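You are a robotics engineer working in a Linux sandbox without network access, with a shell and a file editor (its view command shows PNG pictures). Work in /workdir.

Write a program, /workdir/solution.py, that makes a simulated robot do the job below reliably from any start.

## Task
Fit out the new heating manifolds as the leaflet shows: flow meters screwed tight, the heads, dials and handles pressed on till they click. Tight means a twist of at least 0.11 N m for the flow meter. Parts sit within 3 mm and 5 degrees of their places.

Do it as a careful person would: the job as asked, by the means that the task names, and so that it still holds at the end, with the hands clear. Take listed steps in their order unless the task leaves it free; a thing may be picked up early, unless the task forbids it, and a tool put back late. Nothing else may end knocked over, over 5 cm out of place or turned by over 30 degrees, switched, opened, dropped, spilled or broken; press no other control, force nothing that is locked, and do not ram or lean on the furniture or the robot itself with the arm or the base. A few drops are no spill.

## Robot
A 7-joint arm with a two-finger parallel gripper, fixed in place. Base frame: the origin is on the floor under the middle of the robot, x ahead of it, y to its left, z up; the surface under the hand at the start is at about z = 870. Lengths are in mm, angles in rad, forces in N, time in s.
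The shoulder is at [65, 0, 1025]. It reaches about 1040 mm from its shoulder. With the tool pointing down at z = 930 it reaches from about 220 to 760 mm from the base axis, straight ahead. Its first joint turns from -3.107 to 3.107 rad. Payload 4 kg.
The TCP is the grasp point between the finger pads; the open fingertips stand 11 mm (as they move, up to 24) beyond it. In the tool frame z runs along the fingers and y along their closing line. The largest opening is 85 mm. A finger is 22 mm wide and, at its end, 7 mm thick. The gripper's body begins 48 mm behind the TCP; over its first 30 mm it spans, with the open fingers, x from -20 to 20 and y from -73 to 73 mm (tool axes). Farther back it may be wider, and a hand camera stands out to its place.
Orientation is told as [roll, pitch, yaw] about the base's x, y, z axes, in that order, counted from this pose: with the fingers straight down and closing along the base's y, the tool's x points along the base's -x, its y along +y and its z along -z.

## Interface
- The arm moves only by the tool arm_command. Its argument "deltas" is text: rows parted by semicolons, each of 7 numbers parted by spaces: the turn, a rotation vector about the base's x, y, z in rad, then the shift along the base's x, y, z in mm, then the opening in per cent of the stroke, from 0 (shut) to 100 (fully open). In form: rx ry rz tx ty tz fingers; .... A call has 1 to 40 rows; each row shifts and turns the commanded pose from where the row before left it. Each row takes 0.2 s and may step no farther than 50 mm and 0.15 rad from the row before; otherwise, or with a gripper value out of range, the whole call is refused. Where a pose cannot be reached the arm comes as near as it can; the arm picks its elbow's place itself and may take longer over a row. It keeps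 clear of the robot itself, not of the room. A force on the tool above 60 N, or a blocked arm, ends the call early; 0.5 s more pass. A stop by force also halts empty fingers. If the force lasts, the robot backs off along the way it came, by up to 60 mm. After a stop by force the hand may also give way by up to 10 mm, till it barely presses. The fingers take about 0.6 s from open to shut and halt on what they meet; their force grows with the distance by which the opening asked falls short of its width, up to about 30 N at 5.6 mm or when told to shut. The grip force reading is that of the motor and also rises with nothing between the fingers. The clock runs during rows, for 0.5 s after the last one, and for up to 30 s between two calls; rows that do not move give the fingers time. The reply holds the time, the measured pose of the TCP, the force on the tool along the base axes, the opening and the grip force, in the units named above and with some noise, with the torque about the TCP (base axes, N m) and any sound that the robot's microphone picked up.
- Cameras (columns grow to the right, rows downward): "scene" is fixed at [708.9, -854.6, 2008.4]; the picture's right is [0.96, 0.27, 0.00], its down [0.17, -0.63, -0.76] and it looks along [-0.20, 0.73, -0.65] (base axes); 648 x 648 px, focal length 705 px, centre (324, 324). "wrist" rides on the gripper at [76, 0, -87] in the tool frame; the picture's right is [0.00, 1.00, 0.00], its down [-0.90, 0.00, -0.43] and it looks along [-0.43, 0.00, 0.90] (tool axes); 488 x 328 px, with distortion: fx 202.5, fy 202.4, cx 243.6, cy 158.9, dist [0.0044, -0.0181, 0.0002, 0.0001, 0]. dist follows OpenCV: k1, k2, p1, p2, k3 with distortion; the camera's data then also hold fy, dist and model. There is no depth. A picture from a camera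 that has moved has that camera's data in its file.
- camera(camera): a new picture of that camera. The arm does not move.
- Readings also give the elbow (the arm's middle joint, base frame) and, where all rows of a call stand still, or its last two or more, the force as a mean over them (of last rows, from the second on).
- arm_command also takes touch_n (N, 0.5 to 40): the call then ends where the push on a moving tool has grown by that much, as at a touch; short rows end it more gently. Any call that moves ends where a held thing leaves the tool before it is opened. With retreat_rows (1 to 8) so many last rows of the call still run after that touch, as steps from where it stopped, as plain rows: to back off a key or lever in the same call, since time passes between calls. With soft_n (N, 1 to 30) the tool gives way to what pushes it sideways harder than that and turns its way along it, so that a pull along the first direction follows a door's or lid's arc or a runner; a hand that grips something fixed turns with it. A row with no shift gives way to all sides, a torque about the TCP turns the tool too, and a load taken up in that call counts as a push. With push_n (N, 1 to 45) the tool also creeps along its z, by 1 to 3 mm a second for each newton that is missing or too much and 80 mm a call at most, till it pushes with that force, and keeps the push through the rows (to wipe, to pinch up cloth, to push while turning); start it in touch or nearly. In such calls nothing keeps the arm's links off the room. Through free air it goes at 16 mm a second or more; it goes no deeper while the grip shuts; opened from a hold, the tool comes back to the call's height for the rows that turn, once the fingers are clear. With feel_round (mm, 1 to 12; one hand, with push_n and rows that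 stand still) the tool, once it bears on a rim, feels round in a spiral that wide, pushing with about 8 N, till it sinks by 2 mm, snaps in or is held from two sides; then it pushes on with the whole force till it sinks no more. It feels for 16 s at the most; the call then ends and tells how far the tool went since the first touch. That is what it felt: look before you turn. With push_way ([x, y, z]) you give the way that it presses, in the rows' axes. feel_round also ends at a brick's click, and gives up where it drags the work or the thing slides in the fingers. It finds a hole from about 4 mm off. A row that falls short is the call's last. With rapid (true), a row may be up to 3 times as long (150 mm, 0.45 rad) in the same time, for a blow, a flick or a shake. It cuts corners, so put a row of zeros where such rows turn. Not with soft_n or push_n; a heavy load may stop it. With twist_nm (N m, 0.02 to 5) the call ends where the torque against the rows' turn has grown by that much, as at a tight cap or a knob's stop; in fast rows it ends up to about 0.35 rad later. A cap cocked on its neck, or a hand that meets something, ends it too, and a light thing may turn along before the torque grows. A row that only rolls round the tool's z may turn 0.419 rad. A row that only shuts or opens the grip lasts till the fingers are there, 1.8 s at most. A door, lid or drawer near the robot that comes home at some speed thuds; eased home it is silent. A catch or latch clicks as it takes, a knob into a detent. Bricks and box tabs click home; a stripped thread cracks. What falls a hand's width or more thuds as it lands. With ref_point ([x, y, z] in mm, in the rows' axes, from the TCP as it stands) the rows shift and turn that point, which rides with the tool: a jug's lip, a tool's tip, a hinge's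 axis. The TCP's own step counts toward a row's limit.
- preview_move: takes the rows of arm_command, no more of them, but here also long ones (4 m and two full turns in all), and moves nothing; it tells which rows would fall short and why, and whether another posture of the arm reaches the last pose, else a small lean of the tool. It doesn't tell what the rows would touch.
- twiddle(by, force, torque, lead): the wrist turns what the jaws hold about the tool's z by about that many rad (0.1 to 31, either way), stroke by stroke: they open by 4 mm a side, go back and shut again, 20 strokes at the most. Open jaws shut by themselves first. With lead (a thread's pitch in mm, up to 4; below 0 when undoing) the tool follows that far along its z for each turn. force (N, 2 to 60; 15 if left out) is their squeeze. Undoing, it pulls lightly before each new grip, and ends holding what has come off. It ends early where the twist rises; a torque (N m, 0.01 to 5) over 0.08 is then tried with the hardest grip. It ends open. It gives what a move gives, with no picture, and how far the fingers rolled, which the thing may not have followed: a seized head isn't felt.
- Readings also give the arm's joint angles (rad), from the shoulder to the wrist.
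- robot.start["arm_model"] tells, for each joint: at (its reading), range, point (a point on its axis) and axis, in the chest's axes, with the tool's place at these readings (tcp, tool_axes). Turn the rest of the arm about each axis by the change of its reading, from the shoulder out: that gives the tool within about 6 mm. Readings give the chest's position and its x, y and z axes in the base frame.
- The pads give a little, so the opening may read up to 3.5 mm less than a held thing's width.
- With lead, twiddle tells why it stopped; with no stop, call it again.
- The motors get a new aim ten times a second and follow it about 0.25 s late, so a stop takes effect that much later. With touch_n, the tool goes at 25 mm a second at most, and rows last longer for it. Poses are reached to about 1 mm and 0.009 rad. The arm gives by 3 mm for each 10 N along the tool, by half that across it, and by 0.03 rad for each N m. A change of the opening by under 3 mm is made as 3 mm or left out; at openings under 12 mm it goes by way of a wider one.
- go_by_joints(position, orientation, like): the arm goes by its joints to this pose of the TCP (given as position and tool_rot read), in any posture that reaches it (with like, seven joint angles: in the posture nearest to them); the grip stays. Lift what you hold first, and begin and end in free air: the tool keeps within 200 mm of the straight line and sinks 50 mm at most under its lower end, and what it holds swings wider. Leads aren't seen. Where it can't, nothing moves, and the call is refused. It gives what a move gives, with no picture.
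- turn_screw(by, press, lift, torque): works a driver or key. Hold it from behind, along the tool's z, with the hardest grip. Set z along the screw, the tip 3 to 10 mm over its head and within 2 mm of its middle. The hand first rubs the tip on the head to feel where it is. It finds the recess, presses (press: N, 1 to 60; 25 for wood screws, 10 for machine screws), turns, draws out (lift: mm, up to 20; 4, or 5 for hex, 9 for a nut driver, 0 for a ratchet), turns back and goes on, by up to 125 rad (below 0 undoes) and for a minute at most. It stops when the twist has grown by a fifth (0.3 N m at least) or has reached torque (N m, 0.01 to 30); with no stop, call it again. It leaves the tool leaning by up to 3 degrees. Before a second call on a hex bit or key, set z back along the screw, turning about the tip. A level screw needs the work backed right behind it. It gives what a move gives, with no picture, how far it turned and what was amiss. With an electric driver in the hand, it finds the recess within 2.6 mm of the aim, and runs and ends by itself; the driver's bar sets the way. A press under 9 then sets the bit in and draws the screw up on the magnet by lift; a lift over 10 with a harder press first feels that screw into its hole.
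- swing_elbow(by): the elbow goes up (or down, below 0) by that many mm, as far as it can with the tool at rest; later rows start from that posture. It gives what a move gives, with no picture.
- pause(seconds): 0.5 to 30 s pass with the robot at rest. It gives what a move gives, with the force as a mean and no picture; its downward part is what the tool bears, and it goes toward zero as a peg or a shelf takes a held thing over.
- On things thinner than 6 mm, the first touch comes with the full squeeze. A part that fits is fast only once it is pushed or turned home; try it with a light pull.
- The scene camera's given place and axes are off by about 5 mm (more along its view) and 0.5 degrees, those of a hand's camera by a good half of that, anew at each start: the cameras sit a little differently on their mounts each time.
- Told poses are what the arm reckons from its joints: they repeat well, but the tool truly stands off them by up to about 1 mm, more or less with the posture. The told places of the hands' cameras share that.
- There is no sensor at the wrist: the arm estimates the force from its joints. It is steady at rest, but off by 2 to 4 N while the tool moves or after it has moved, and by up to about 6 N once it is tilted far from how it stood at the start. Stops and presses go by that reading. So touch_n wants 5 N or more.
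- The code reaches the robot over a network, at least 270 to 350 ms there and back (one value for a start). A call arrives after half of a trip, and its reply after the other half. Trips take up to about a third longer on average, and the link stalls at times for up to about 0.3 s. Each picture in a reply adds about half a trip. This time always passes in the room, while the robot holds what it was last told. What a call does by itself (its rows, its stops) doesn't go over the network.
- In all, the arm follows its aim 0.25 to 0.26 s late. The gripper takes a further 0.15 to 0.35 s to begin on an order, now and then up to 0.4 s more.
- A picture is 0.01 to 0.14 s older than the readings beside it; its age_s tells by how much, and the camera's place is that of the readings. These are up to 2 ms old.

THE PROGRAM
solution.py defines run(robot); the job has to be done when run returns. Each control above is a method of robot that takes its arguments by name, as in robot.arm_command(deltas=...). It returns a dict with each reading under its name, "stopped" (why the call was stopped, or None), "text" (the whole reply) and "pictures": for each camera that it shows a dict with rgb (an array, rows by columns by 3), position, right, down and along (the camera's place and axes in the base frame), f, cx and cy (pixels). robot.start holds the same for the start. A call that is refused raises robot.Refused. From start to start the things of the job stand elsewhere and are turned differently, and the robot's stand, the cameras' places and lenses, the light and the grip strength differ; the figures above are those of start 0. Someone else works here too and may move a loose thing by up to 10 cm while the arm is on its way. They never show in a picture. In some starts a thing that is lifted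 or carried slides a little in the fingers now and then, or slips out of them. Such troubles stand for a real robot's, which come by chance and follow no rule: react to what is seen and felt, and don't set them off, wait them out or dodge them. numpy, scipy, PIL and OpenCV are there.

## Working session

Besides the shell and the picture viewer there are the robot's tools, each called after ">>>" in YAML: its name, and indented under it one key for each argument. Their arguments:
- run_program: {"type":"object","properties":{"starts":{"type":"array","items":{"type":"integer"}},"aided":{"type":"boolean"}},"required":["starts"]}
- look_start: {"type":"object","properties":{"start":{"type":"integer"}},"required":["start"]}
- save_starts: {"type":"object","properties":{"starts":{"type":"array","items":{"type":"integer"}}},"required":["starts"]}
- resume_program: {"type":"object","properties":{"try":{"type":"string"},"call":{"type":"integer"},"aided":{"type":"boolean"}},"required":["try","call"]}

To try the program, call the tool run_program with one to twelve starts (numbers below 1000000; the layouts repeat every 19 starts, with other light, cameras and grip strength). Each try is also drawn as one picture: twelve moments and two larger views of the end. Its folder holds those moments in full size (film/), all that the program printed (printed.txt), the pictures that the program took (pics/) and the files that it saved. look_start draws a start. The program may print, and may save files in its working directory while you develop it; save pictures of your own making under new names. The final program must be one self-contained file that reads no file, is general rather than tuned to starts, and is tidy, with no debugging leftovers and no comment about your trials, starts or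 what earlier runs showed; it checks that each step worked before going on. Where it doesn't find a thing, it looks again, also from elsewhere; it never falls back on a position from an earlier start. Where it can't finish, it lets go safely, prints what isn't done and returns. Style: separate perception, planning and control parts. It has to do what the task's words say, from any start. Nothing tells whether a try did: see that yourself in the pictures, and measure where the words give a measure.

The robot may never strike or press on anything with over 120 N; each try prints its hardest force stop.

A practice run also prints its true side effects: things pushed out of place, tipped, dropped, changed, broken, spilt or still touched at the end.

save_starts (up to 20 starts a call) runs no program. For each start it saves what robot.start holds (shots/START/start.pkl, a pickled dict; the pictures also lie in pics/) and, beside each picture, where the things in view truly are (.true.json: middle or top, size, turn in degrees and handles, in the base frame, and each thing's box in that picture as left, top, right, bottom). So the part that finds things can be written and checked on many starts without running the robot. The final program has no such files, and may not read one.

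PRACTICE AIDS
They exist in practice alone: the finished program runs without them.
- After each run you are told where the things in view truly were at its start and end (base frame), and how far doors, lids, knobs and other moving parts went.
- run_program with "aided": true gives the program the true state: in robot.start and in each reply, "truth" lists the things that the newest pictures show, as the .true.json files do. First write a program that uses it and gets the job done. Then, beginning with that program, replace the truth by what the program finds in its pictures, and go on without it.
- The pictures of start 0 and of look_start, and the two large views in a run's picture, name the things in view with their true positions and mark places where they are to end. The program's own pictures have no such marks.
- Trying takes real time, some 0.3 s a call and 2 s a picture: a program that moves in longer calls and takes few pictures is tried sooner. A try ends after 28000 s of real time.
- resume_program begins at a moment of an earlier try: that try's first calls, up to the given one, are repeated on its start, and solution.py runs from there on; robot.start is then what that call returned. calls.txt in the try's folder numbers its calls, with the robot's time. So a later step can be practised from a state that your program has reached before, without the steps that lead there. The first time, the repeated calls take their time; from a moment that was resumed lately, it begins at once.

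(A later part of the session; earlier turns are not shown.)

```bash
cd /workdir/dev; cat src/e_parts.py
```

```text
# =============================================================================
# Perception: the parts
# =============================================================================

LOOKALIKES = {'red': ('red', 'any'), 'white': ('white', 'steel', 'room', 'any'),
              'blue': ('blue', 'any'), 'brass': ('brass', 'room', 'any')}


class Evidence:
    """What a picture says for or against each paint, apart from what known things explain."""

    def __init__(self, view, known):
        self.view, self.paints = view, view.paints.copy()
        tints, white, brass = view.tints(), PAINTS.index('white'), PAINTS.index('brass')
        depth, number = view.render(known)
        colours = [solid.colour for solid in known] + ['room']
        plate = ~self.mask(number, [colour != 'dark' for colour in colours])
        self.paints[plate, brass] = LOOKS['dim brass'](*tints[:, plate])
        self.votes = np.float16(np.maximum(2 * np.moveaxis(self.paints, -1, 0), LOOKS['gloom'](*tints)) - 1)
        self.votes[white] = np.maximum(self.votes[white], LOOKS['shade'](*tints) - 1)
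        self.depth = np.where(view.open_sight > 0, np.float32(np.inf), np.float32(0))
        self.discount(depth, number, colours)

    @staticmethod
    def mask(number, chosen):
        """The pixels on, or next to, the chosen ones of some rendered solids."""
        return cv2.dilate(np.uint8(chosen)[number], np.ones((3, 3), np.uint8)) > 0

    def discount(self, depth, number, colours):
        self.depth = np.minimum(self.depth, depth)
        for votes, paint in zip(self.votes, PAINTS):
            alike = self.mask(number, [colour in LOOKALIKES[paint] for colour in colours])
            votes[alike] = np.minimum(votes[alike], 0)

    def explain(self, solids):
        self.discount(*self.view.render(solids), [solid.colour for solid in solids] + [''])

    def cells(self, pixels):
        columns, rows = np.moveaxis(np.rint(pixels).astype(int), -1, 0)
        return np.clip(rows, 0, self.depth.shape[0] - 1), np.clip(columns, 0, self.depth.shape[1] - 1)

    def depth_at(self, pixels):
        return self.depth[self.cells(pixels)]

    def sample(self, points, paints):
        """The votes at these points, and whether the points are in sight."""
        rows, columns = self.cells(self.view.project(points))
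        in_sight = self.depth[rows, columns] > norm(points - self.view.eye) - 2
        return self.votes[paints, rows, columns].astype(float), in_sight

    def worth(self, point):
        """How much this picture counts for what lies round a point."""
        pixel = self.view.project(point)
        inside = np.all((pixel > -10) & (pixel < np.add(self.view.lens.size[::-1], 10)))
        return inside * min(self.view.scale(point), 1.2) ** 2 * unit(self.view.eye - point)[2]


def weigh(kind, poses, evidence):
    """For each pose: the area that the pictures bear out, the area in sight and the whole area.

    `evidence` holds pairs of a weight and a picture's evidence. What a part hides of
    itself is allowed for only where a single pose is weighed.
    """
    points, normals, paints = kind.patches
    places, least_votes = apply(poses, points), np.where(paints == PAINTS.index('white'), kind.wan, -1)
    sums = 0
    for weight, picture in evidence:
        toward = unit(apply(inverse(poses), picture.view.eye) - kind.pivot)
        areas = weight * np.maximum(toward @ normals.T, 0)
        if len(poses) == 1:
            areas *= ~hidden(kind.solids, apply(inverse(poses[0]), picture.view.eye), points)
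        votes, in_sight = picture.sample(places, paints)
        seen = areas * in_sight
        sums = sums + np.stack([seen * np.maximum(votes, least_votes), seen, areas]).sum(-1)
    return sums


def best_pictures(evidence, point, count=4):
    """The pictures that show a place best, with weights that add up to one."""
    around = point + np.vstack([heading(circle(6)) * 14, Z * 8])
    worths = np.array([picture.worth(point) * picture.sample(around, 0)[1].mean()
                       for picture in evidence])
    order = [i for i in np.argsort(-worths)[:count] if worths[i] > max(0.05, 0.15 * worths.max())]
    return [(worths[i] / worths[order].sum(), evidence[i]) for i in order]


def buried(kind, poses, solids):
    """For each pose, the share of the part that would be inside these solids."""
    return np.mean(clearance(solids, apply(poses, kind.skin[::5]), 1.0) < -2.5, -1)


def guess_poses(kinds, seed, pictures, site, breadth):
    """The likeliest parts, in rough poses, near a seed. With more breadth, less likely ones too."""
    random = np.random.default_rng(0)
    fixtures = [solid for solid in site.fixtures() + [DRAWERS.moved(site.bench)] if solid.distance(seed) < 50]

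    def rank(kind, tilt, states):
        poses = site.rest(kind, seed + states * (1, 1, 0), states[:, 2], np.radians(tilt))
        gain, seen, _ = weigh(kind, poses, pictures)
        gain -= 0.05 * seen * (tilt != kind.tilts[0]) + 800 * buried(kind, poses, fixtures)
        order = np.argsort(-gain)
        return gain[order[0]], kind, poses[order[0]], tilt, states[order]

    guesses = []
    for kind in kinds:
        size = max(solid.half[0] for solid in kind.solids)
        for tilt in kind.tilts:
            plain = kind.round and tilt % 180 == 0
            rings = ((0.3, 6), (0.6, 12), (0.9, 12)) if plain else ((0.55, 6),)
            offsets = np.vstack([np.zeros(3)] + [heading(circle(n)) * r * size for r, n in rings])
            for yaws in np.split(circle(1 if plain else 12), 1 if tilt % 180 == 0 else 3):
                guesses.append(rank(kind, tilt, np.vstack([offsets + Z * yaw for yaw in yaws])))
    for spread in (1.0, 0.8, 0.6, 0.4, 0.25):
        best = max(guess[0] for guess in guesses)
        guesses = [guess for guess in guesses if guess[0] >= best - breadth * spread * (0.6 * abs(best) + 100)]
        for i, (_, kind, _, tilt, states) in enumerate(guesses):
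            elite = states[:int(6 * spread) + 1]
            noise = random.normal(size=(36, 3)) * spread * (4.5, 4.5, 0.2)
            guesses[i] = rank(kind, tilt, np.vstack([elite, elite[np.arange(36) % len(elite)] + noise]))
    guesses = [guess[:3] for guess in guesses]
    guesses += [(weigh(kind, T[None], pictures)[0, 0], kind, T) for kind in kinds
                for T in site.stands(kind) if norm((T[:3, 3] - seed)[:2]) < 30]
    guesses.sort(key=lambda guess: -guess[0])
    parts = [Part(kind, T) for gain, kind, T in guesses if gain > max(0.55 / breadth * guesses[0][0], 10)]
    return [part for i, part in enumerate(parts) if not any(map(part.near, parts[:i]))][:4 * breadth]


def paint_shares(evidence, grid):
    """For each paint, how much of it shows at the points of a grid that nothing known explains."""
    total, count = 0, 0.05
    for picture in evidence:
        votes, in_sight = picture.sample(grid, slice(None))
        weight = in_sight * picture.view.scale(grid) ** 2 * unit(picture.view.eye - grid)[..., 2] ** 4
        total, count = total + weight * np.maximum(votes, 0), count + weight
    return total / count


def guess_attitudes(kind, places, odds, pictures, site):
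    """The likeliest poses of a part that is propped up in any attitude at one of these places."""
    solids = [solid for solid in site.fixtures() + site.part_solids() if solid.distance(places).min() < 50]

    def poses_at(states):
        return pose(states[:, :3], rotation_by(states[:, 3:])) @ pose(-kind.pivot)

    def cost(states):
        poses = poses_at(states)
        gains, _, wholes = weigh(kind, poses, pictures)
        gaps = clearance(solids, apply(poses, kind.skin[::len(kind.skin) // 80]), 15.0)
        faults = np.maximum(-1 - gaps, 0).mean(1) / 2 + np.maximum(gaps.min(1) - 2, 0) / 30
        return faults * wholes.mean() - gains

    random = np.random.default_rng(0)
    draws = np.hstack([random.choice(places, 1500, p=odds / odds.sum()),
                       Rotation.random(1500, random).as_rotvec()])
    spread = np.array([3, 3, 4, 0.25, 0.25, 0.25])
    states = least(cost, draws[np.argsort(cost(draws))[:16]], spread, 3)
    states = least(cost, states[:8], spread * 0.6, 4)
    parts = [Part(kind, T) for T in poses_at(states[cost(states) < 0])]
    parts = [part for i, part in enumerate(parts) if not any(map(part.near, parts[:i]))][:4]
    views = [picture for _, picture in pictures]
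    return [Part(kind, *fit_outline(kind, part.pose, views, (4, 4, 3, 0.2, 0.2, 0.2))) for part in parts]


def guess_propped(kinds, evidence, site):
    """Guesses at parts that have fallen on to the manifolds."""
    grid = apply(site.manifold, np.mgrid[-80:81:5, -305:111:5, 20:106:5].T)
    shares = ndimage.gaussian_filter(paint_shares(evidence, grid), (0, 1.2, 1.2, 1.2))
    for kind in kinds:
        share = shares[[PAINTS.index(sign) for sign in kind.signs]].max(0)
        for _ in range(3):
            seed = grid[np.unravel_index(share.argmax(), share.shape)]
            near, pictures = norm((grid - seed)[..., :2]) < 45, best_pictures(evidence, seed)
            if share.max() > 0.3 and pictures:
                yield from guess_attitudes(kind, grid[near], share[near] ** 4, pictures, site)
            share[near] = 0


def seeds(evidence, site):
    """Places on the bench with paint that nothing known explains, as (paints, point)."""
    cell = 4.0
    grid = bench_grid(site.bench, cell)
    grid[..., 2] = site.floor(grid) + 20
    shares = ndimage.gaussian_filter(paint_shares(evidence, grid), (0, 6 / cell, 6 / cell))
    nearby = ndimage.maximum_filter(shares, (1, 9, 9)) > 0.12
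    shares[PAINTS.index('brass')] *= 0.45
    share = shares.max(0)
    peaks = np.argwhere((share == ndimage.maximum_filter(share, 5)) & (share > 0.1))
    for row, column in sorted(peaks, key=lambda cell: -share[tuple(cell)]):
        yield set(itertools.compress(PAINTS, nearby[:, row, column])), grid[row, column]


def trace_edges(kind, T, picture, reach):
    """Searches a picture for the edges of a part within `reach` pixels of where they should be.

    Returns points in the part's frame, the normals in the picture, where along them
    the edges are, how clear each is (0 to 1), and which way along them is outward.
    """
    view, solids = picture.view, moved(kind.solids, T)
    spacing = max(1.5, 2.0 / view.scale(T[:3, 3]))
    points, tangents, insets = map(np.vstack, zip(*[solid.edges(view.eye, spacing) for solid in solids]))
    pixels = view.project(points)
    normals = unit(view.project(points + 0.1 * tangents) - pixels)[:, ::-1] * (1, -1)
    distances = norm(points - view.eye)
    keep = cast(solids, view.eye, unit(points - view.eye))[0] > distances - 0.3
    for side in (-2, 2):
        keep &= picture.depth_at(pixels + side * normals) > distances - 4
    paints = np.array([PAINTS.index(s.colour) if s.colour in PAINTS else -1 for s in solids] + [-1])
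    before, after = (paints[cast(solids, view.eye, view.rays(pixels + side * normals))[1]]
                     for side in (-0.5, 0.5))
    keep &= before != after
    points, normals, before, after = (a[keep] for a in (points + insets, normals, before, after))
    pixels = view.project(points)

    steps = np.arange(-reach - 2, reach + 2.1, 0.5)
    lines = pixels[:, None] + steps[:, None] * normals[:, None]
    rgb, shares = view.read(view.smooth, lines), view.read(picture.paints, lines)
    shares = np.concatenate([shares, np.zeros_like(shares[..., :1])], -1)
    each = np.arange(len(points))
    fall = shares[each, :, before] - shares[each, :, after]
    fall = (fall[:, :-6] + fall[:, 1:-5] - fall[:, 5:-1] - fall[:, 6:]) / 2
    change = norm(rgb[:, 4:-2] - rgb[:, 2:-4]) / (norm(rgb[:, 3:-3]) + 30)
    steps = steps[3:-3]
    response = change * np.clip(fall + 0.1, 0, 0.7) * np.exp(-0.7 * (steps / reach) ** 2)
    best = response[:, 1:-1].argmax(1) + 1
    found = steps[best] + 0.5 * peak(*(change[each, best + i] for i in (-1, 0, 1)))
    return (apply(inverse(T), points), normals, np.sum(pixels * normals, 1) + found,
            ramp(response[each, best], 0.005, 0.04), 1.0 * (after < 0) - (before < 0))


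def fit_outline(kind, T, pictures, leeway, axes=np.eye(3), reaches=(4, 3, 2, 1.5)):
    """Fits a part's pose to its edges. Returns the pose and the share of edges that agree.

    `leeway` is how far the pose may be off, along and about the given axes. A seventh
    unknown is by how many pixels blur and glare make the part look swollen.
    """
    stiffness = block_diag(axes, axes, 1).T / np.r_[leeway, 0.25][:, None]
    prior = stiffness.T @ stiffness
    probes = np.vstack([np.zeros(6), np.diag([0.1] * 3 + [0.003] * 3)])
    step, agreed = np.zeros(7), 0.0
    for reach in reaches:
        poses = nudged(T, step[:6] + probes, kind.pivot)
        traces = []
        for picture in pictures:
            points, normals, places, *rest = trace_edges(kind, poses[0], picture, reach)
            traces.append((places - np.sum(picture.view.project(apply(poses, points)) * normals, -1), *rest))
        misses, clearness, outward = map(np.hstack, zip(*traces))
        if len(clearness) < 12:
            return T, 0.0
        slopes = np.vstack([(misses[0] - misses[1:]) / np.diag(probes[1:])[:, None], outward]).T
        miss, change = misses[0] - step[6] * outward, np.zeros(7)
        for _ in range(5):
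            left = miss - slopes @ change
            weighted = slopes.T * 0.5 * clearness / (1 + (left / (0.35 * reach)) ** 2)
            change = np.linalg.solve(weighted @ slopes + prior, weighted @ miss - prior @ step)
        step += change
        agreed = np.mean(clearness * (np.abs(left) < 1))
    return nudged(T, step[:6], kind.pivot), agreed


def fit_resting(kind, T, evidence, site):
    """Refines the pose of a part that rests on something. Also tells how many edges agree."""
    pictures = [picture for _, picture in best_pictures(evidence, apply(T, kind.pivot))]
    if not pictures:
        return T, 0.0
    rise, lean = (2.5, 0.07) if len(pictures) > 1 else (1.0, 0.03)
    T, agreed = fit_outline(kind, T, pictures, (8, 8, rise, lean, lean, 0.3))
    middle = apply(T, kind.pivot)
    tilt = min(np.radians(kind.tilts), key=lambda tilt: abs(tilt - angle_between(T[:3, 2], Z)))
    level = np.cross(Z, T[:3, 2])
    yaw = np.arctan2(level[1], level[0]) if kind.round and norm(level) > 0.3 else yaw_of(T)
    props = [solid for solid in site.fixtures() if solid.distance(middle) < 45]
    propped = clearance(props, apply(T, kind.hull) + 4 * Z, 10.0).min() < 3.5
    for plain in [*site.stands(kind), site.rest(kind, middle, yaw, tilt)]:
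        if norm(apply(plain, kind.pivot) - middle) < 7 and angle_between(plain[:3, 2], T[:3, 2]) < 0.22:
            plain, plainly = fit_outline(kind, plain, pictures, (8, 8, 0.15, 0.002, 0.002, 0.3),
                                         reaches=(3, 2, 1.5))
            if plainly > (0.9 if propped else 0.8) * agreed:
                return plain, plainly
    return T, agreed


def appraise(part, evidence):
    """The area that the pictures bear out, its share of what is in sight, and the share in sight."""
    pictures = best_pictures(evidence, part.middle)
    if not pictures:
        return 0.0, 0.0, 0.0
    gain, seen, whole = weigh(part.kind, part.pose[None], pictures)[:, 0]
    return gain, gain / (seen + 0.05 * whole), seen / whole


def convincing(merit, share):
    """Whether edges and paint together show that a part is there."""
    return merit > 0.36 and share > min(0.05, 0.55 - merit)


def empty_port(part, pictures):
    """Whether what seems an insert in a port shows that port's rim and bore, not an even brass top."""
    if part.kind is not INSERT or part.middle[2] < BENCH_LEVEL + 70:
        return False
    face = np.vstack([heading(circle(16)) * radius for radius in (4.5, 6.5, 8.5)]) + Z * 30.7
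    for view in (picture.view for _, picture in pictures):
        pixels = view.project(apply(part.pose, face))
        bright, dim = np.percentile(view.read(view.smooth, pixels)[:, 0] + 4, (85, 15))
        if bright < 1.75 * dim and view.read(view.paints, pixels)[:, PAINTS.index('brass')].mean() > 0.12:
            return False
    return True


def bore_up(part, pictures):
    """Whether what seems an upright head shows no button, being upside down."""
    if part.kind is not HEAD or part.tilt > 0.6:
        return False
    button = apply(part.pose, heading(circle(8)) * 4 + Z * HEAD.length)
    return max(picture.sample(button, PAINTS.index('blue'))[0].mean() for _, picture in pictures) < -0.1


def has_room(part, site, taken):
    """Whether a part can be where it seems to be, beside what is known and the solids just found."""
    others = site.part_solids() + taken
    if site.standing(part):
        return clearance(taken + [solid for other in site.loose for solid in other.solids], part.middle) > 1
    return (buried(part.kind, part.pose, site.fixtures() + [DRAWERS.moved(site.bench)]) < 0.08
            and buried(part.kind, part.pose, others) < 0.2 and clearance(others, part.middle) > 1)


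def identify(paints, seed, evidence, site, hints, taken, breadth):
    """The part that best explains the paint at a seed, or None."""
    pictures = best_pictures(evidence, seed)
    kinds = [kind for kind in site.wanted() if paints & set(kind.signs)]
    if not pictures or not kinds or clearance(taken, seed) < 6:
        return None
    guesses = guess_poses(kinds, seed, pictures, site, breadth)
    guesses += [hint for hint in hints if hint.kind in kinds and clearance(hint.solids, seed) < 15]
    options = {None: 0}
    for guess in guesses:
        part = Part(guess.kind, *fit_resting(guess.kind, guess.pose, evidence, site))
        gain, share, in_sight = appraise(part, evidence)
        if (convincing(part.merit, share) and in_sight > 0.3 and has_room(part, site, taken)
                and not empty_port(part, pictures) and not bore_up(part, pictures)):
            usual = np.abs(np.radians(part.kind.tilts) - part.tilt).min() < 0.1
            options[part] = max(gain + 20, 1) * part.merit ** 2 * (1 if usual else 0.65)
    return max(options, key=options.get)


def spot_parts(evidence, site, hints=()):
    """Parts that show in the pictures and are not known yet. Hints are parts seen there before.

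    A poor fit waits till the good ones have explained what they can. It then has to hold its
    own against the parts that are still missing, in whatever attitude they may have fallen.
    """
    found, waiting, unexplained = [], [], []
    perched = [Part(kind, perch) for kind in site.missing() for perch in site.perches(kind)]
    hints = [*hints, *[part for part in perched if appraise(part, evidence)[1] > -0.1]]

    def follow(leads, strict):
        for lead in leads:
            taken = [solid for part in found for solid in part.solids]
            part = identify(*lead, evidence, site, hints, taken, 1 if strict else 3)
            if part is None:
                unexplained.append(lead)
            elif strict and (part.doubtful or (part.merit < 0.85 and site.from_plate(part) < 5)):
                waiting.append(lead)
                hints.append(part)
            else:
                found.append(part)
                for picture in evidence:
                    picture.explain(part.solids)

    follow([*seeds(evidence, site), *[(set(hint.kind.signs), hint.middle) for hint in hints]], True)
    if site.missing(found):
        propped = [guess for guess in guess_propped(site.missing(found), evidence, site) if guess.merit > 0.45]
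        propped.sort(key=lambda guess: -guess.merit)
        hints += propped
        waiting[:0] = [(set(guess.kind.signs), guess.middle) for guess in propped]
        colours = {kind.signs[0] for kind in site.missing(found)}
        waiting += [(paints, seed) for paints, seed in unexplained if paints & colours]
    follow(waiting, False)
    return found


def review(views, site, subject=None):
    """Brings the loose parts of the site, and above all the subject, in line with new pictures."""
    loose = site.loose
    evidence = [Evidence(view, site.scenery(loose)) for view in views]
    doubted = []
    for part in loose:
        others = site.part_solids([part])
        clear = [picture for picture in evidence if picture.worth(part.middle) > 0.1
                 and hidden(others, picture.view.eye, apply(part.pose, part.kind.hull)).mean() < 0.3]
        if clear:
            _, share, in_sight = appraise(part, clear)
            close = part is subject or max(picture.worth(part.middle) for picture in clear) > 1
            if in_sight > 0.6 and (close or share < -0.2):
                doubted.append(part)
    site.parts = [part for part in site.parts if part not in doubted]
    for picture in evidence:
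        picture.explain([solid for part in site.loose for solid in part.solids])
    found = spot_parts(evidence, site, doubted)
    site.astray = sorted(doubted, key=lambda old: old is not subject) + site.astray
    for old in list(site.astray):
        alike = [part for part in found if part.kind is old.kind and norm(part.middle - old.middle) < 110]
        if alike:
            new = min(alike, key=lambda part: norm(part.middle - old.middle))
            found.remove(new)
            old.pose, old.merit = new.pose, new.merit
            site.astray.remove(old)
            site.parts.append(old)
    site.parts += found
    weed(site)


def weed(site):
    """Forgets doubtful parts of which there are too many, and parts that seem to be inside surer ones."""
    for part in sorted(site.loose, key=lambda part: part.merit):
        surer = [solid for other in site.loose if other.merit > part.merit for solid in other.solids]
        if (part.doubtful and part.kind not in site.missing()) or buried(part.kind, part.pose, surer) > 0.2:
            site.parts.remove(part)


def track(part, views, site):
    """A part's pose refined in new pictures: None if it is not there, unchanged if it is hidden."""
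    kind, evidence = part.kind, [Evidence(view, site.scenery([part])) for view in views]
    if appraise(part, evidence[-1:])[2] < 0.3:
        return part.pose
    for chosen in (evidence[-1:], evidence):
        seen = Part(kind, *fit_resting(kind, part.pose, chosen, site))
        shows = seen.merit > 0.5 or convincing(seen.merit + 0.06, appraise(seen, chosen)[1])
        if not shows or norm(seen.middle - part.middle) > 6:
            return None
    swing = np.cross(part.pose[:3, 2], seen.pose[:3, 2]) if kind.round else turn_between(part.pose, seen.pose)
    return nudged(part.pose, np.r_[seen.middle - part.middle, swing], kind.pivot)


def fit_in_hand(kind, T, view, site):
    """The pose of a held part. The given one stands unless the part has plainly slid or turned.

    One picture tells little of depth, so the part is taken to slide downward only.
    """
    picture, across = Evidence(view, site.scenery()), view.tool[:3, 1]
    down = unit(across * across[2] - Z)
    axes, pads = frame(down, np.cross(across, down)), apply(view.tool, Z * (fingertip(view.opening) - 8))
    steps = np.array([np.r_[down * slide, across * angle] for slide in np.arange(-2, 15, 2.0)
                      for angle in np.linspace(-0.75, 0.75, 21)])
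    poses = nudged(T, steps, apply(inverse(T), pads))
    gains, _, wholes = weigh(kind, poses, [(1.0, picture)])
    guess = poses[np.argmax(gains / wholes.mean() - norm(steps * (1, 1, 1, 20, 20, 20)) / 150)]
    fits = [fit_outline(kind, T, [picture], (1.2, 0.8, 1.2, 0.01, 0.03, 0.01), axes, (3, 2, 1.5))]
    fits += [fit_outline(kind, start, [picture], (0.7, 0.8, 4, 0.02, 0.1, 0.02), axes, (5, 3, 2, 1.5))
             for start in (T, guess)]
    gains, areas, _ = np.hstack([weigh(kind, fit[None], [(1.0, picture)]) for fit, _ in fits])
    merits, shares = np.array([merit for _, merit in fits]), gains / (areas[0] + 1)
    best = 1 + np.argmax((merits + shares)[1:])
    seen = fits[best][0]
    pixels = norm(view.project(apply(seen, kind.hull)) - view.project(apply(T, kind.hull))).mean()
    plain = merits[best] > max(merits[0] + 0.15, 0.45) and shares[best] > shares[0] + 0.05 and pixels > 3
    return seen if plain else T


def seated(seat, views, site):
    """Whether a part is home on its seat, as far as the pictures tell."""
    kind, others = seat.kind, [other.part for other in (seat, seat.base) if other]
    evidence = [Evidence(view, site.scenery(others)) for view in views]
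    best = best_pictures(evidence, apply(seat.pose, kind.pivot) + Z * 12)
    if not best or appraise(seat.part, evidence)[2] < 0.5:
        return True
    if empty_port(seat.part, best):
        return False
    pictures = [picture for _, picture in best]
    fits = [fit_outline(kind, T, pictures, (0.4, 0.4, 3, 0.01, 0.01, 0.03), reaches=(3, 2, 1.5))
            for T in (seat.pose, seat.perch)]
    T, merit = max(fits, key=lambda fit: fit[1])
    return merit > 0.4 and (T - seat.pose)[2, 3] < 4
```

```bash
cd /workdir/dev; cat src/k_skills.py | head -290
```

```text
# =============================================================================
# Control: looking round, taking, setting down and fastening
# =============================================================================

class Lookout:
    """Moves the hand's camera about and keeps the site up to date."""

    # Target in the manifolds' frame, distance, the camera's side, and the picture's upward way.
    MANIFOLD_VIEWS = [((0, -170, 60), 190, Z, -Y), ((0, -110, 60), 200, Z + 0.6 * X, Y),
                      ((0, 20, 50), 190, Z, X), ((0, 210, 20), 210, Z + 0.5 * X, -Y),
                      ((0, 230, 20), 220, Z, Y)]
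    SEAT_VIEWS = [((0, y, 90), 190, Z + 0.7 * side * X, -side * X)
                  for y, side in ((30, -1), (-150, -1), (-150, 1), (30, 1))]

    def __init__(self, pilot, site):
        self.pilot, self.arm, self.site = pilot, pilot.arm, site
        self.sweeps = 0

    def views_of(self, frame_pose, outlooks):
        axes = frame_pose[:3, :3]
        views = [self.pilot.view(apply(frame_pose, target), distance, axes @ side, axes @ upward)
                 for target, distance, side, upward in outlooks]
        return [view for view in views if view]

    def find_manifolds(self):
        """Finds the manifolds from afar and makes sure of them from above. Returns that picture."""
        site, shoulder = self.site, self.pilot.kinematics.shoulder
        for _ in range(2):
            for _, guess in spot_manifold([self.arm.look_from_afar()]):
                if guess[:3, 0] @ (guess[:3, 3] - shoulder) > 0:
                    site.place(guess)
                    views = self.views_of(guess, [((0, -100, 40), 300, Z, X)])
                    if views and self.settle(views, manifold_landmarks(), guess, 60)[0] > 7:
                        return views
        raise Trouble('the manifolds were not found')

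    @staticmethod
    def settle(views, landmarks, guess, span):
        yaws = yaw_of(guess) + np.arange(-8, 9) * 0.025
        return search_layers(views, landmarks, guess[:2, 3], span, yaws, 2)[0]

    def measure_fixtures(self):
        """Finds the manifolds and the block, and how the camera sits. Returns the pictures."""
        site, views = self.site, self.find_manifolds()
        site.place(self.settle(views, manifold_landmarks(), site.manifold, 60)[1])
        for aside in (0, 25, -25):
            views += self.views_of(site.manifold @ pose((aside, aside, 0)), self.MANIFOLD_VIEWS)
            manifold = self.settle(views, manifold_landmarks(), site.manifold, 20)[1]
            block = self.settle(views, block_landmarks(), manifold @ pose((0, 165, 0)), 110)[1]
            places, correction, counts = calibrate(views, [manifold, block], [MANIFOLD_RINGS, BLOCK_RINGS])
            if min(counts) >= 8:
                site.place(places[0])
                site.block, self.arm.correction = places[1], correction
                return views
        raise Trouble('the manifolds and the block could not be measured')

    def set_up(self):
        """Measures the manifolds, the block and the bench, and finds the parts."""
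        site, views = self.site, self.measure_fixtures()
        for view in views:
            view.layers.clear()
        views += self.sweep()
        site.bench = find_bench(views, site.manifold)
        site.knobs, site.clutter = find_knobs(views, site.bench), find_clutter(views, site)
        review(views, site)
        site.bare = find_bare(views, site)
        for kind in STOCK:
            if kind in site.missing():
                self.search(kind)

    def sweep(self):
        """Pictures along the bench, in turn over its front and its back; anew from other places."""
        self.sweeps += 1
        ends = 550 + 50 * (self.sweeps // 2 % 3)
        return self.views_of(self.site.bench, [
            (((40, 280)[(i + self.sweeps) % 2], y, 0), 280, Z, Y * np.sign(y))
            for i, y in enumerate(np.linspace(ends, -ends, 10))])

    def search(self, kind):
        """Looks for a missing part into the nooks of the manifolds, and then all along the bench."""
        aside = Z + 0.25 * heading(2.4 * self.sweeps)
        nooks = [((0, y, 30), 210, aside, X) for y in (-240, -140, -40, 70)]
        review(self.views_of(self.site.manifold, nooks), self.site)
        if kind in self.site.missing():
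            review(self.sweep(), self.site)

    def look_round(self, point, kind):
        """Looks for a part that has gone astray near a point, from one side after another."""
        spot, views = point * (1, 1, 0) + Z * (self.site.floor(point) + 20), []
        for distance, lean in ((220, 0 * X), (260, 0.4 * Y), (260, -0.4 * Y), (300, -0.3 * X)):
            view = self.pilot.view(spot, distance, Z + self.site.manifold[:3, :3] @ lean)
            if view:
                views.append(view)
                review(views, self.site)
            if kind not in self.site.missing():
                return

    def inspect(self, part):
        """Looks closely at a part, from more sides if it is not plain to see. Returns the pictures."""
        known, side, views, in_nook = replace(part), Z, [], self.site.from_plate(part) < 5
        for _ in range(3 if in_nook and part.setbacks else 2):
            view = self.pilot.view(known.middle, 165, side, blockers=self.site.scenery([part]))
            if view is None:
                break
            views.append(view)
            review(views, self.site, part)
            if part in self.site.parts and part.near(known) and not (part.setbacks or part.doubtful or in_nook):
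                break
            side = Z + 0.6 * unit(np.cross(Z, view.eye - known.middle + X))
            if in_nook:
                side = Z + self.site.manifold[:3, :3] @ (-0.1, 0.5 * (-1) ** (len(views) + part.setbacks), 0)
        return views

    def check_seats(self, seats, views):
        """Gives up the seats on which the pictures show no part."""
        for seat in seats:
            covered = any(other.base is seat and other.part for other in self.site.seats)
            if seat.part and not covered and not seated(seat, views, self.site):
                self.site.vacate(seat)

    def check_all_seats(self):
        self.check_seats(self.site.seats, self.views_of(self.site.manifold, self.SEAT_VIEWS))


class Hand:
    """Takes parts, sets them down and fastens them."""

    TOUCH = 7.0
    TIGHT = 0.25        # N m
    PITCH = 1.5

    def __init__(self, pilot, planner, site):
        self.pilot, self.arm, self.planner, self.site = pilot, pilot.arm, planner, site
        self.part = self.grip = None

    def hold(self, part, grip):
        """Notes what is in the fingers, and how."""
        self.part, self.grip = part, grip
        self.arm.holding = part is not None
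        self.pilot.cargo = part and grip.cargo(part.kind)

    @property
    def attitude(self):
        """The pose of the held part."""
        return self.arm.tool @ inverse(self.grip.tool)

    def take(self, part, pick, views):
        """Picks a part up, after a last look from close by."""
        planned = part.pose
        part.tried.append(pick.path[2])
        self.pilot.approach(pick.posture, pick.path, pick.opening)
        view = self.arm.look()
        seen = track(part, views + [view], self.site)
        if seen is None:
            review([view], self.site)
            raise Trouble(f'the {part.kind.name} is not where it was')
        part.pose = seen
        pick = self.planner.adjusted(part, pick, seen @ inverse(planned)) or (pick.grip.rough and pick)
        if not pick or not self.grasp(part, pick):
            raise Trouble(f'the {part.kind.name} could not be lifted')

    def grasp(self, part, pick):
        """Brings the fingers round a part, shuts them and lifts. Tells whether the part has come along."""
        arm, (_, near, tool) = self.arm, pick.path
        arm.glide(near)
        if self.creep(tool, 5, self.TOUCH + 1) < (9 if pick.grip.rough else 4):
            if arm.stopped:
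                arm.shift(unit((near - tool)[:3, 3]) * 1.5)
            arm.set_opening(0)
            if self.planner.has_caught(part, pick.grip, arm.tool, arm.opening) and self.lift(part, pick):
                return True
            arm.set_opening(pick.opening)
        arm.glide(near, step=10)
        return False

    def lift(self, part, pick):
        """Draws the gripped part out of its place. Tells whether it came free."""
        gripped = self.arm.tool
        offset = apply(inverse(pick.path[2]), gripped[:3, 3]) * (1, 0, 1)
        self.site.parts = [other for other in self.site.parts if other is not part]
        self.hold(part, replace(pick.grip, tool=pick.grip.tool @ pose(offset)))
        if self.creep(shifted(gripped, pick.way_out * self.planner.STANDOFF), 5, 18) < 12:
            part.history.append(part.pose)
            return True
        self.creep(gripped, 5, 18)
        self.site.parts.append(part)
        self.hold(None, None)
        return False

    def shove(self, part, shove):
        """Pushes a part along with the shut fingertips."""
        arm, way = self.arm, unit(shove.shift)
        self.pilot.approach(shove.posture, shove.path, 0)
        if self.creep(shove.path[2], 4, self.TOUCH) < 3:
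            left = self.creep(shifted(arm.tool, shove.shift + self.planner.RUN_UP * way), 4, 10)
            part.pose = shifted(part.pose, way * max(norm(shove.shift) - left, 0))
            arm.shift(-3 * way)
        arm.shift((shove.path[1] - shove.path[2])[:3, 3], step=10)

    def creep(self, tool, step, touch):
        """Goes toward a pose until something pushes back. Returns how much of the way is left."""
        self.arm.glide(tool, step=step, touch_n=touch)
        return norm((tool - self.arm.tool)[:3, 3])

    def check_hold(self):
        """Looks how the part sits in the fingers now. An insert does not stand out against its port."""
        arm, kind = self.arm, self.part.kind
        if self.grip.rough:
            return
        if abs(arm.opening - self.grip.width) > 4.5:
            self.hold(self.part, replace(self.grip, width=arm.opening, fitting=False, rough=True))
            raise Trouble(f'the {kind.name} has twisted in the fingers')
        expected = self.attitude
        seen = expected if kind is INSERT else fit_in_hand(kind, expected, arm.look(), self.site)
        if seen is not expected:
            self.hold(self.part, replace(self.grip, tool=inverse(seen) @ arm.tool))

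    def carry(self, landing, seat):
        """Brings the held part close by where it is to go, which may change on the way."""
        for _ in range(3):
            self.pilot.ferry(landing.posture, landing.path)
            before = self.grip
            self.check_hold()
            if self.planner.still_lands(self.part, self.grip, before, landing):
                return landing
            landing = self.replan(seat)
        raise Trouble(f'the {self.part.kind.name} keeps shifting in the fingers')

    def replan(self, seat):
        part, grip, planner = self.part, self.grip, self.planner
        landing = None if grip.rough else planner.landing(part, grip, planner.rests(part, seat), 25.0)
        landing = landing or planner.landing(part, grip, planner.dumps(part, grip), 60.0)
        if landing is None:
            raise Trouble(f'no place for the {part.kind.name}')
        return landing

    def lower(self, tool):
        """Lowers the tool gently to a pose, or a little beyond. Returns how far short it touched."""
        self.arm.glide(shifted(tool, Z * max(self.short_of(tool), 25)))
        for _ in range(3):
            before = self.short_of(tool)
            self.creep(shifted(tool, -Z * 4), 2.5, self.TOUCH)
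            if self.short_of(tool) < 17 or before - self.short_of(tool) < 2:
                break
        return self.short_of(tool)

    def ease_off(self):
        """Takes the load off the tool after a push."""
        self.arm.shift(Z * 0.35 * max(self.arm.force[2], 0))

    def short_of(self, tool):
        return self.arm.tool[2, 3] - tool[2, 3]

    def feel_in(self, force, reach=4):
        self.arm.hold(5, push_n=force, push_way=[0, 0, -1], feel_round=reach)

    def let_go(self, place):
        """Opens the fingers and draws them off the part, which is left in this pose."""
        arm, part, width = self.arm, self.part, max(self.grip.width, self.arm.opening)
        part.pose = place
        self.site.parts.append(part)
        self.hold(None, None)
        if arm.asked == 0:
            arm.set_opening(width + self.planner.RELEASE)
        arm.shift(self.planner.way_off(part, arm.tool, arm.asked), step=10)

    def set_down(self, landing):
        """Leaves the held part on the bench or in the block."""
        tool = landing.pose @ self.grip.tool
        if self.lower(tool) > 6 and landing.manner == 'hole':
            self.feel_in(10, 6)
        self.let_go(shifted(landing.pose, Z * self.short_of(tool)) if self.short_of(tool) > 6 else landing.pose)

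    def put_aside(self):
        """Gets rid of the held part in a safe way, however it sits in the fingers."""
        arm = self.arm
        for _ in range(3):
            with suppress(Trouble):
                landing = self.replan(None)
                self.pilot.ferry(landing.posture, landing.path)
                self.set_down(landing)
            if not arm.holding:
                return
        self.pilot.rise()
        ways = self.planner.free_spots(self.part)[0] - self.attitude[:3, 3]
        way = min(ways, key=norm, default=-Z * (arm.tool[2, 3] - BENCH_LEVEL))
        self.creep(shifted(arm.tool, way * (1, 1, 0)), 20, 2 * self.TOUCH)
        self.creep(shifted(arm.tool, Z * (way[2] - 40)), 5, self.TOUCH)
```

```bash
cd /workdir/dev; cat src/k_skills.py | tail -n +291
```

```text
        self.let_go(self.attitude)

    def fit(self, landing):
        """Puts the held part on its seat, lets it go and leaves it fast."""
        part = self.part
        start = {INSERT: self.enter, METER: self.screw_in}.get(part.kind, self.press_on)
        for reach in (4, 8):
            tool = landing.pose @ self.grip.tool
            self.arm.sounds = ''
            if start(tool, reach):
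                self.let_go(landing.pose)
                if start == self.press_on and not self.arm.clicked:
                    self.press_home(part)
                return
            self.ease_off()
            self.creep(shifted(self.arm.tool, Z * (35 - self.short_of(tool))), 2.5, 20)
            before = self.grip
            self.check_hold()
            if not self.planner.still_lands(part, self.grip, before, landing):
                break
        raise Miss(f'the {part.kind.name} did not go on')

    def enter(self, tool, reach, force=10):
        """Lowers the part on to its seat, feeling for the way in if need be. Tells if it got in."""
        kind = self.part.kind
        halfway, touch = (kind.proud + kind.rim) / 2, self.lower(tool)
        if touch > halfway:
            self.feel_in(force, reach)
        sunk = min(touch - 0.7 * (kind.rim - kind.proud), kind.proud + kind.slide)
        return self.short_of(tool) <= max(halfway, sunk)

    def press(self, force):
        self.arm.hold(8, push_n=force, push_way=[0, 0, -1])
        self.ease_off()

    def press_on(self, tool, reach):
        """Presses the part on as hard as the grip bears. Tells if it has at least got in."""
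        entered = self.enter(tool, reach, 20)
        if not self.arm.clicked:
            self.press(26)
        return entered or self.arm.clicked

    def press_home(self, part):
        """Presses harder, with the shut fingertips, on a part that has not clicked yet."""
        arm = self.arm
        top = apply(part.pose, Z * (part.kind.length + fingertip(0)))
        tool = pose(top, frame(-Z, arm.tool[:3, 0]))
        arm.glide(shifted(tool, Z * 30))
        arm.set_opening(0)
        self.lower(tool)
        self.press(40)
        arm.shift(Z * 30)
        arm.set_opening(50)
        if not arm.clicked:
            raise Miss(f'the {part.kind.name} did not click')

    def screw_in(self, tool, reach):
        """Screws the meter in till it is tight. One that jams at the start is undone again."""
        arm, seat = self.arm, tool @ inverse(self.grip.tool)
        if not self.enter(tool, reach):
            return False
        arm.holding = False
        if self.twist(seat, 1, self.TIGHT) > 14 and 'twist' in arm.stopped:
            return True
        self.twist(seat, -1, 2 * self.TIGHT)
        if 'come off' not in arm.stopped:
            self.let_go(seat)
            raise Miss('the flow meter went neither in nor out')
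        arm.set_opening(0)
        perch = pose(apply(seat, Z * METER.proud), self.attitude[:3, :3])
        self.hold(self.part, replace(self.grip, tool=inverse(perch) @ arm.tool))
        return False

    def twist(self, seat, way, torque):
        """Turns the meter on a seat in or out till it stops or comes off. Returns the angle turned.

        The fingers creep up the collar, so they are set back on it after every few strokes.
        """
        arm, turned = self.arm, 0.0
        collar = apply(seat, Z * (METER.tips + 1 + fingertip(self.grip.width)))
        for _ in range(6):
            arm.send('twiddle', by=5 * way, force=20, torque=torque, lead=way * self.PITCH)
            turned += abs(arm.reading['fingers rolled'])
            arm.asked = arm.opening
            if 'twist' in arm.stopped or 'come off' in arm.stopped:
                break
            if arm.opening < self.grip.width + 8:
                arm.set_opening(self.grip.width + 12)
            self.creep(pose(collar, frame(-Z, arm.tool[:3, 0])), 3, 10)
        return turned


# =============================================================================
# The job
# =============================================================================

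class Job:
    """Takes the steps of the leaflet in their order, and deals with what goes wrong."""

    TRIES = 18      # picks for one seat
    AWKWARD = 20    # the cost of a pick from which on a part had better be pushed into the open

    def __init__(self, robot):
        self.arm, self.site = Arm(robot), Site()
        kinematics = Kinematics(robot.start)
        router = Router(kinematics, self.site)
        self.planner = Planner(kinematics, self.site, router)
        self.pilot = Pilot(self.arm, router)
        self.lookout = Lookout(self.pilot, self.site)
        self.hand = Hand(self.pilot, self.planner, self.site)
        self.suspects = []      # seats on which a fallen part may lie askew

    def advance(self, part, seat):
        """Takes a part one step nearer to its seat or, with none, to a handier place."""
        views = self.lookout.inspect(part)
        if part not in self.site.parts:
            raise Trouble(f'the {part.kind.name} is not where it was')
        pick = self.planner.pick(part, seat)
        if pick is None or (pick.cost > self.AWKWARD and part.setbacks < 3):
            if not part.setbacks:
                raise Trouble(f'the {part.kind.name} is hard to get at; others go first')
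            shove = self.planner.shove(part, pick.cost - 2 if pick else np.inf)
            if shove:
                part.setbacks += 1
                self.hand.shove(part, shove)
                return
        if pick is None:
            raise Trouble(f'no grip on the {part.kind.name}')
        self.hand.take(part, pick, views)
        if seat and pick.grip.fitting:
            seat.visited = True
        landing = self.hand.carry(pick.landing, seat)
        if landing.manner == 'fit':
            self.hand.fit(landing)
            self.site.fill(seat, part)
            self.lookout.check_seats([seat], [self.arm.look()])
        else:
            self.hand.set_down(landing)

    def trawl(self, part, seat):
        """Takes whatever lies on a seat away to the bench, by feel."""
        if clearance([solid for other in self.site.loose if not other.doubtful for solid in other.solids],
                     seat.top + 5 * Z) < 3:
            return
        self.site.parts = [other for other in self.site.parts
                           if not other.doubtful or other.fitted or norm(other.middle - seat.top) > 50]
        pick = self.planner.blind_pick(part)
        if pick:
            self.pilot.approach(pick.posture, pick.path, pick.opening)
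            if self.hand.grasp(part, pick):
                self.suspects.clear()
                self.hand.set_down(self.hand.carry(pick.landing, None))

    def attempt(self, step, part, seat=None):
        try:
            step(part, seat)
        except Trouble as trouble:
            part.setbacks += 1
            if isinstance(trouble, Miss):
                self.suspects.append(seat)
            self.recover(part)

    def recover(self, part):
        """Frees the hand after a step went wrong, and finds out where the part has got to."""
        if self.arm.holding:
            with suppress(Trouble):
                self.hand.put_aside()
        fallen = self.hand.part is not None
        spot = self.arm.tool[:3, 3] if fallen else part.middle
        self.hand.hold(None, None)
        with suppress(Trouble):
            self.pilot.rise()
            if part.kind in self.site.missing():
                self.arm.set_opening(STROKE)
                self.arm.send('pause', seconds=2)
                self.lookout.look_round(spot, part.kind)
        if fallen and part.kind in self.site.missing():
            self.suspects += self.site.seats_round(spot, 75)

    def clear_seats(self, kind):
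        while self.suspects:
            seat = self.suspects.pop(0)
            if seat.vacant:
                self.attempt(self.trawl, Part(kind, pose(seat.top)), seat)

    def hemmed_in(self, part):
        """Whether a part will be hard to get at once the manifolds are partly fitted."""
        return part.kind is not INSERT and self.site.from_plate(part) < (50 if part.tilt > 0.3 else 10)

    def make_room(self):
        for _ in range(self.TRIES):
            parts = [part for part in self.site.loose if self.hemmed_in(part) and part.setbacks < 6]
            if parts:
                self.attempt(self.advance, min(parts, key=lambda part: part.setbacks))

    @staticmethod
    def bother(part):
        return part.setbacks / 2 + 2 * (part.tilt > 0.3) + 3 * part.doubtful - part.merit

    def fill(self, seat):
        searches = 0
        for _ in range(self.TRIES):
            self.clear_seats(seat.kind)
            parts = [part for part in self.site.loose if part.kind is seat.kind
                     and (not part.doubtful or part.setbacks <= 2 * searches or searches == 3)]
            if not seat.vacant or (not parts and searches == 3):
                return
            if parts:
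                self.attempt(self.advance, min(parts, key=self.bother), seat)
            else:
                searches += 1
                self.lookout.search(seat.kind)
                if searches == 2 and seat.kind in self.site.missing():
                    self.suspects += self.site.seats_round(seat.top, np.inf)

    def work(self):
        self.lookout.set_up()
        self.make_room()
        for _ in range(2):
            for seat in self.site.seats:
                self.fill(seat)
            self.lookout.check_all_seats()
            if not self.undone():
                return

    def undone(self):
        seats = self.site.seats or seats_on(np.eye(4))
        return [seat.kind.name for seat in seats if seat.part is None]

    def stand_back(self):
        """Leaves the hand empty, open and well clear of the work."""
        if self.arm.holding:
            with suppress(Trouble):
                self.hand.put_aside()
        self.hand.hold(None, None)
        if self.site.bench is not None:
            with suppress(Trouble):
                self.pilot.rise()
                self.arm.shift(Z * 40, touch_n=15)
                self.arm.set_opening(STROKE)


def run(robot):
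    job = Job(robot)
    try:
        job.work()
    except Trouble as trouble:
        print(f'Stopped: {trouble}.')
    finally:
        job.stand_back()
        undone = job.undone()
        print('Not fitted: ' + ', '.join(undone) + '.' if undone else 'All parts are fitted.')
```

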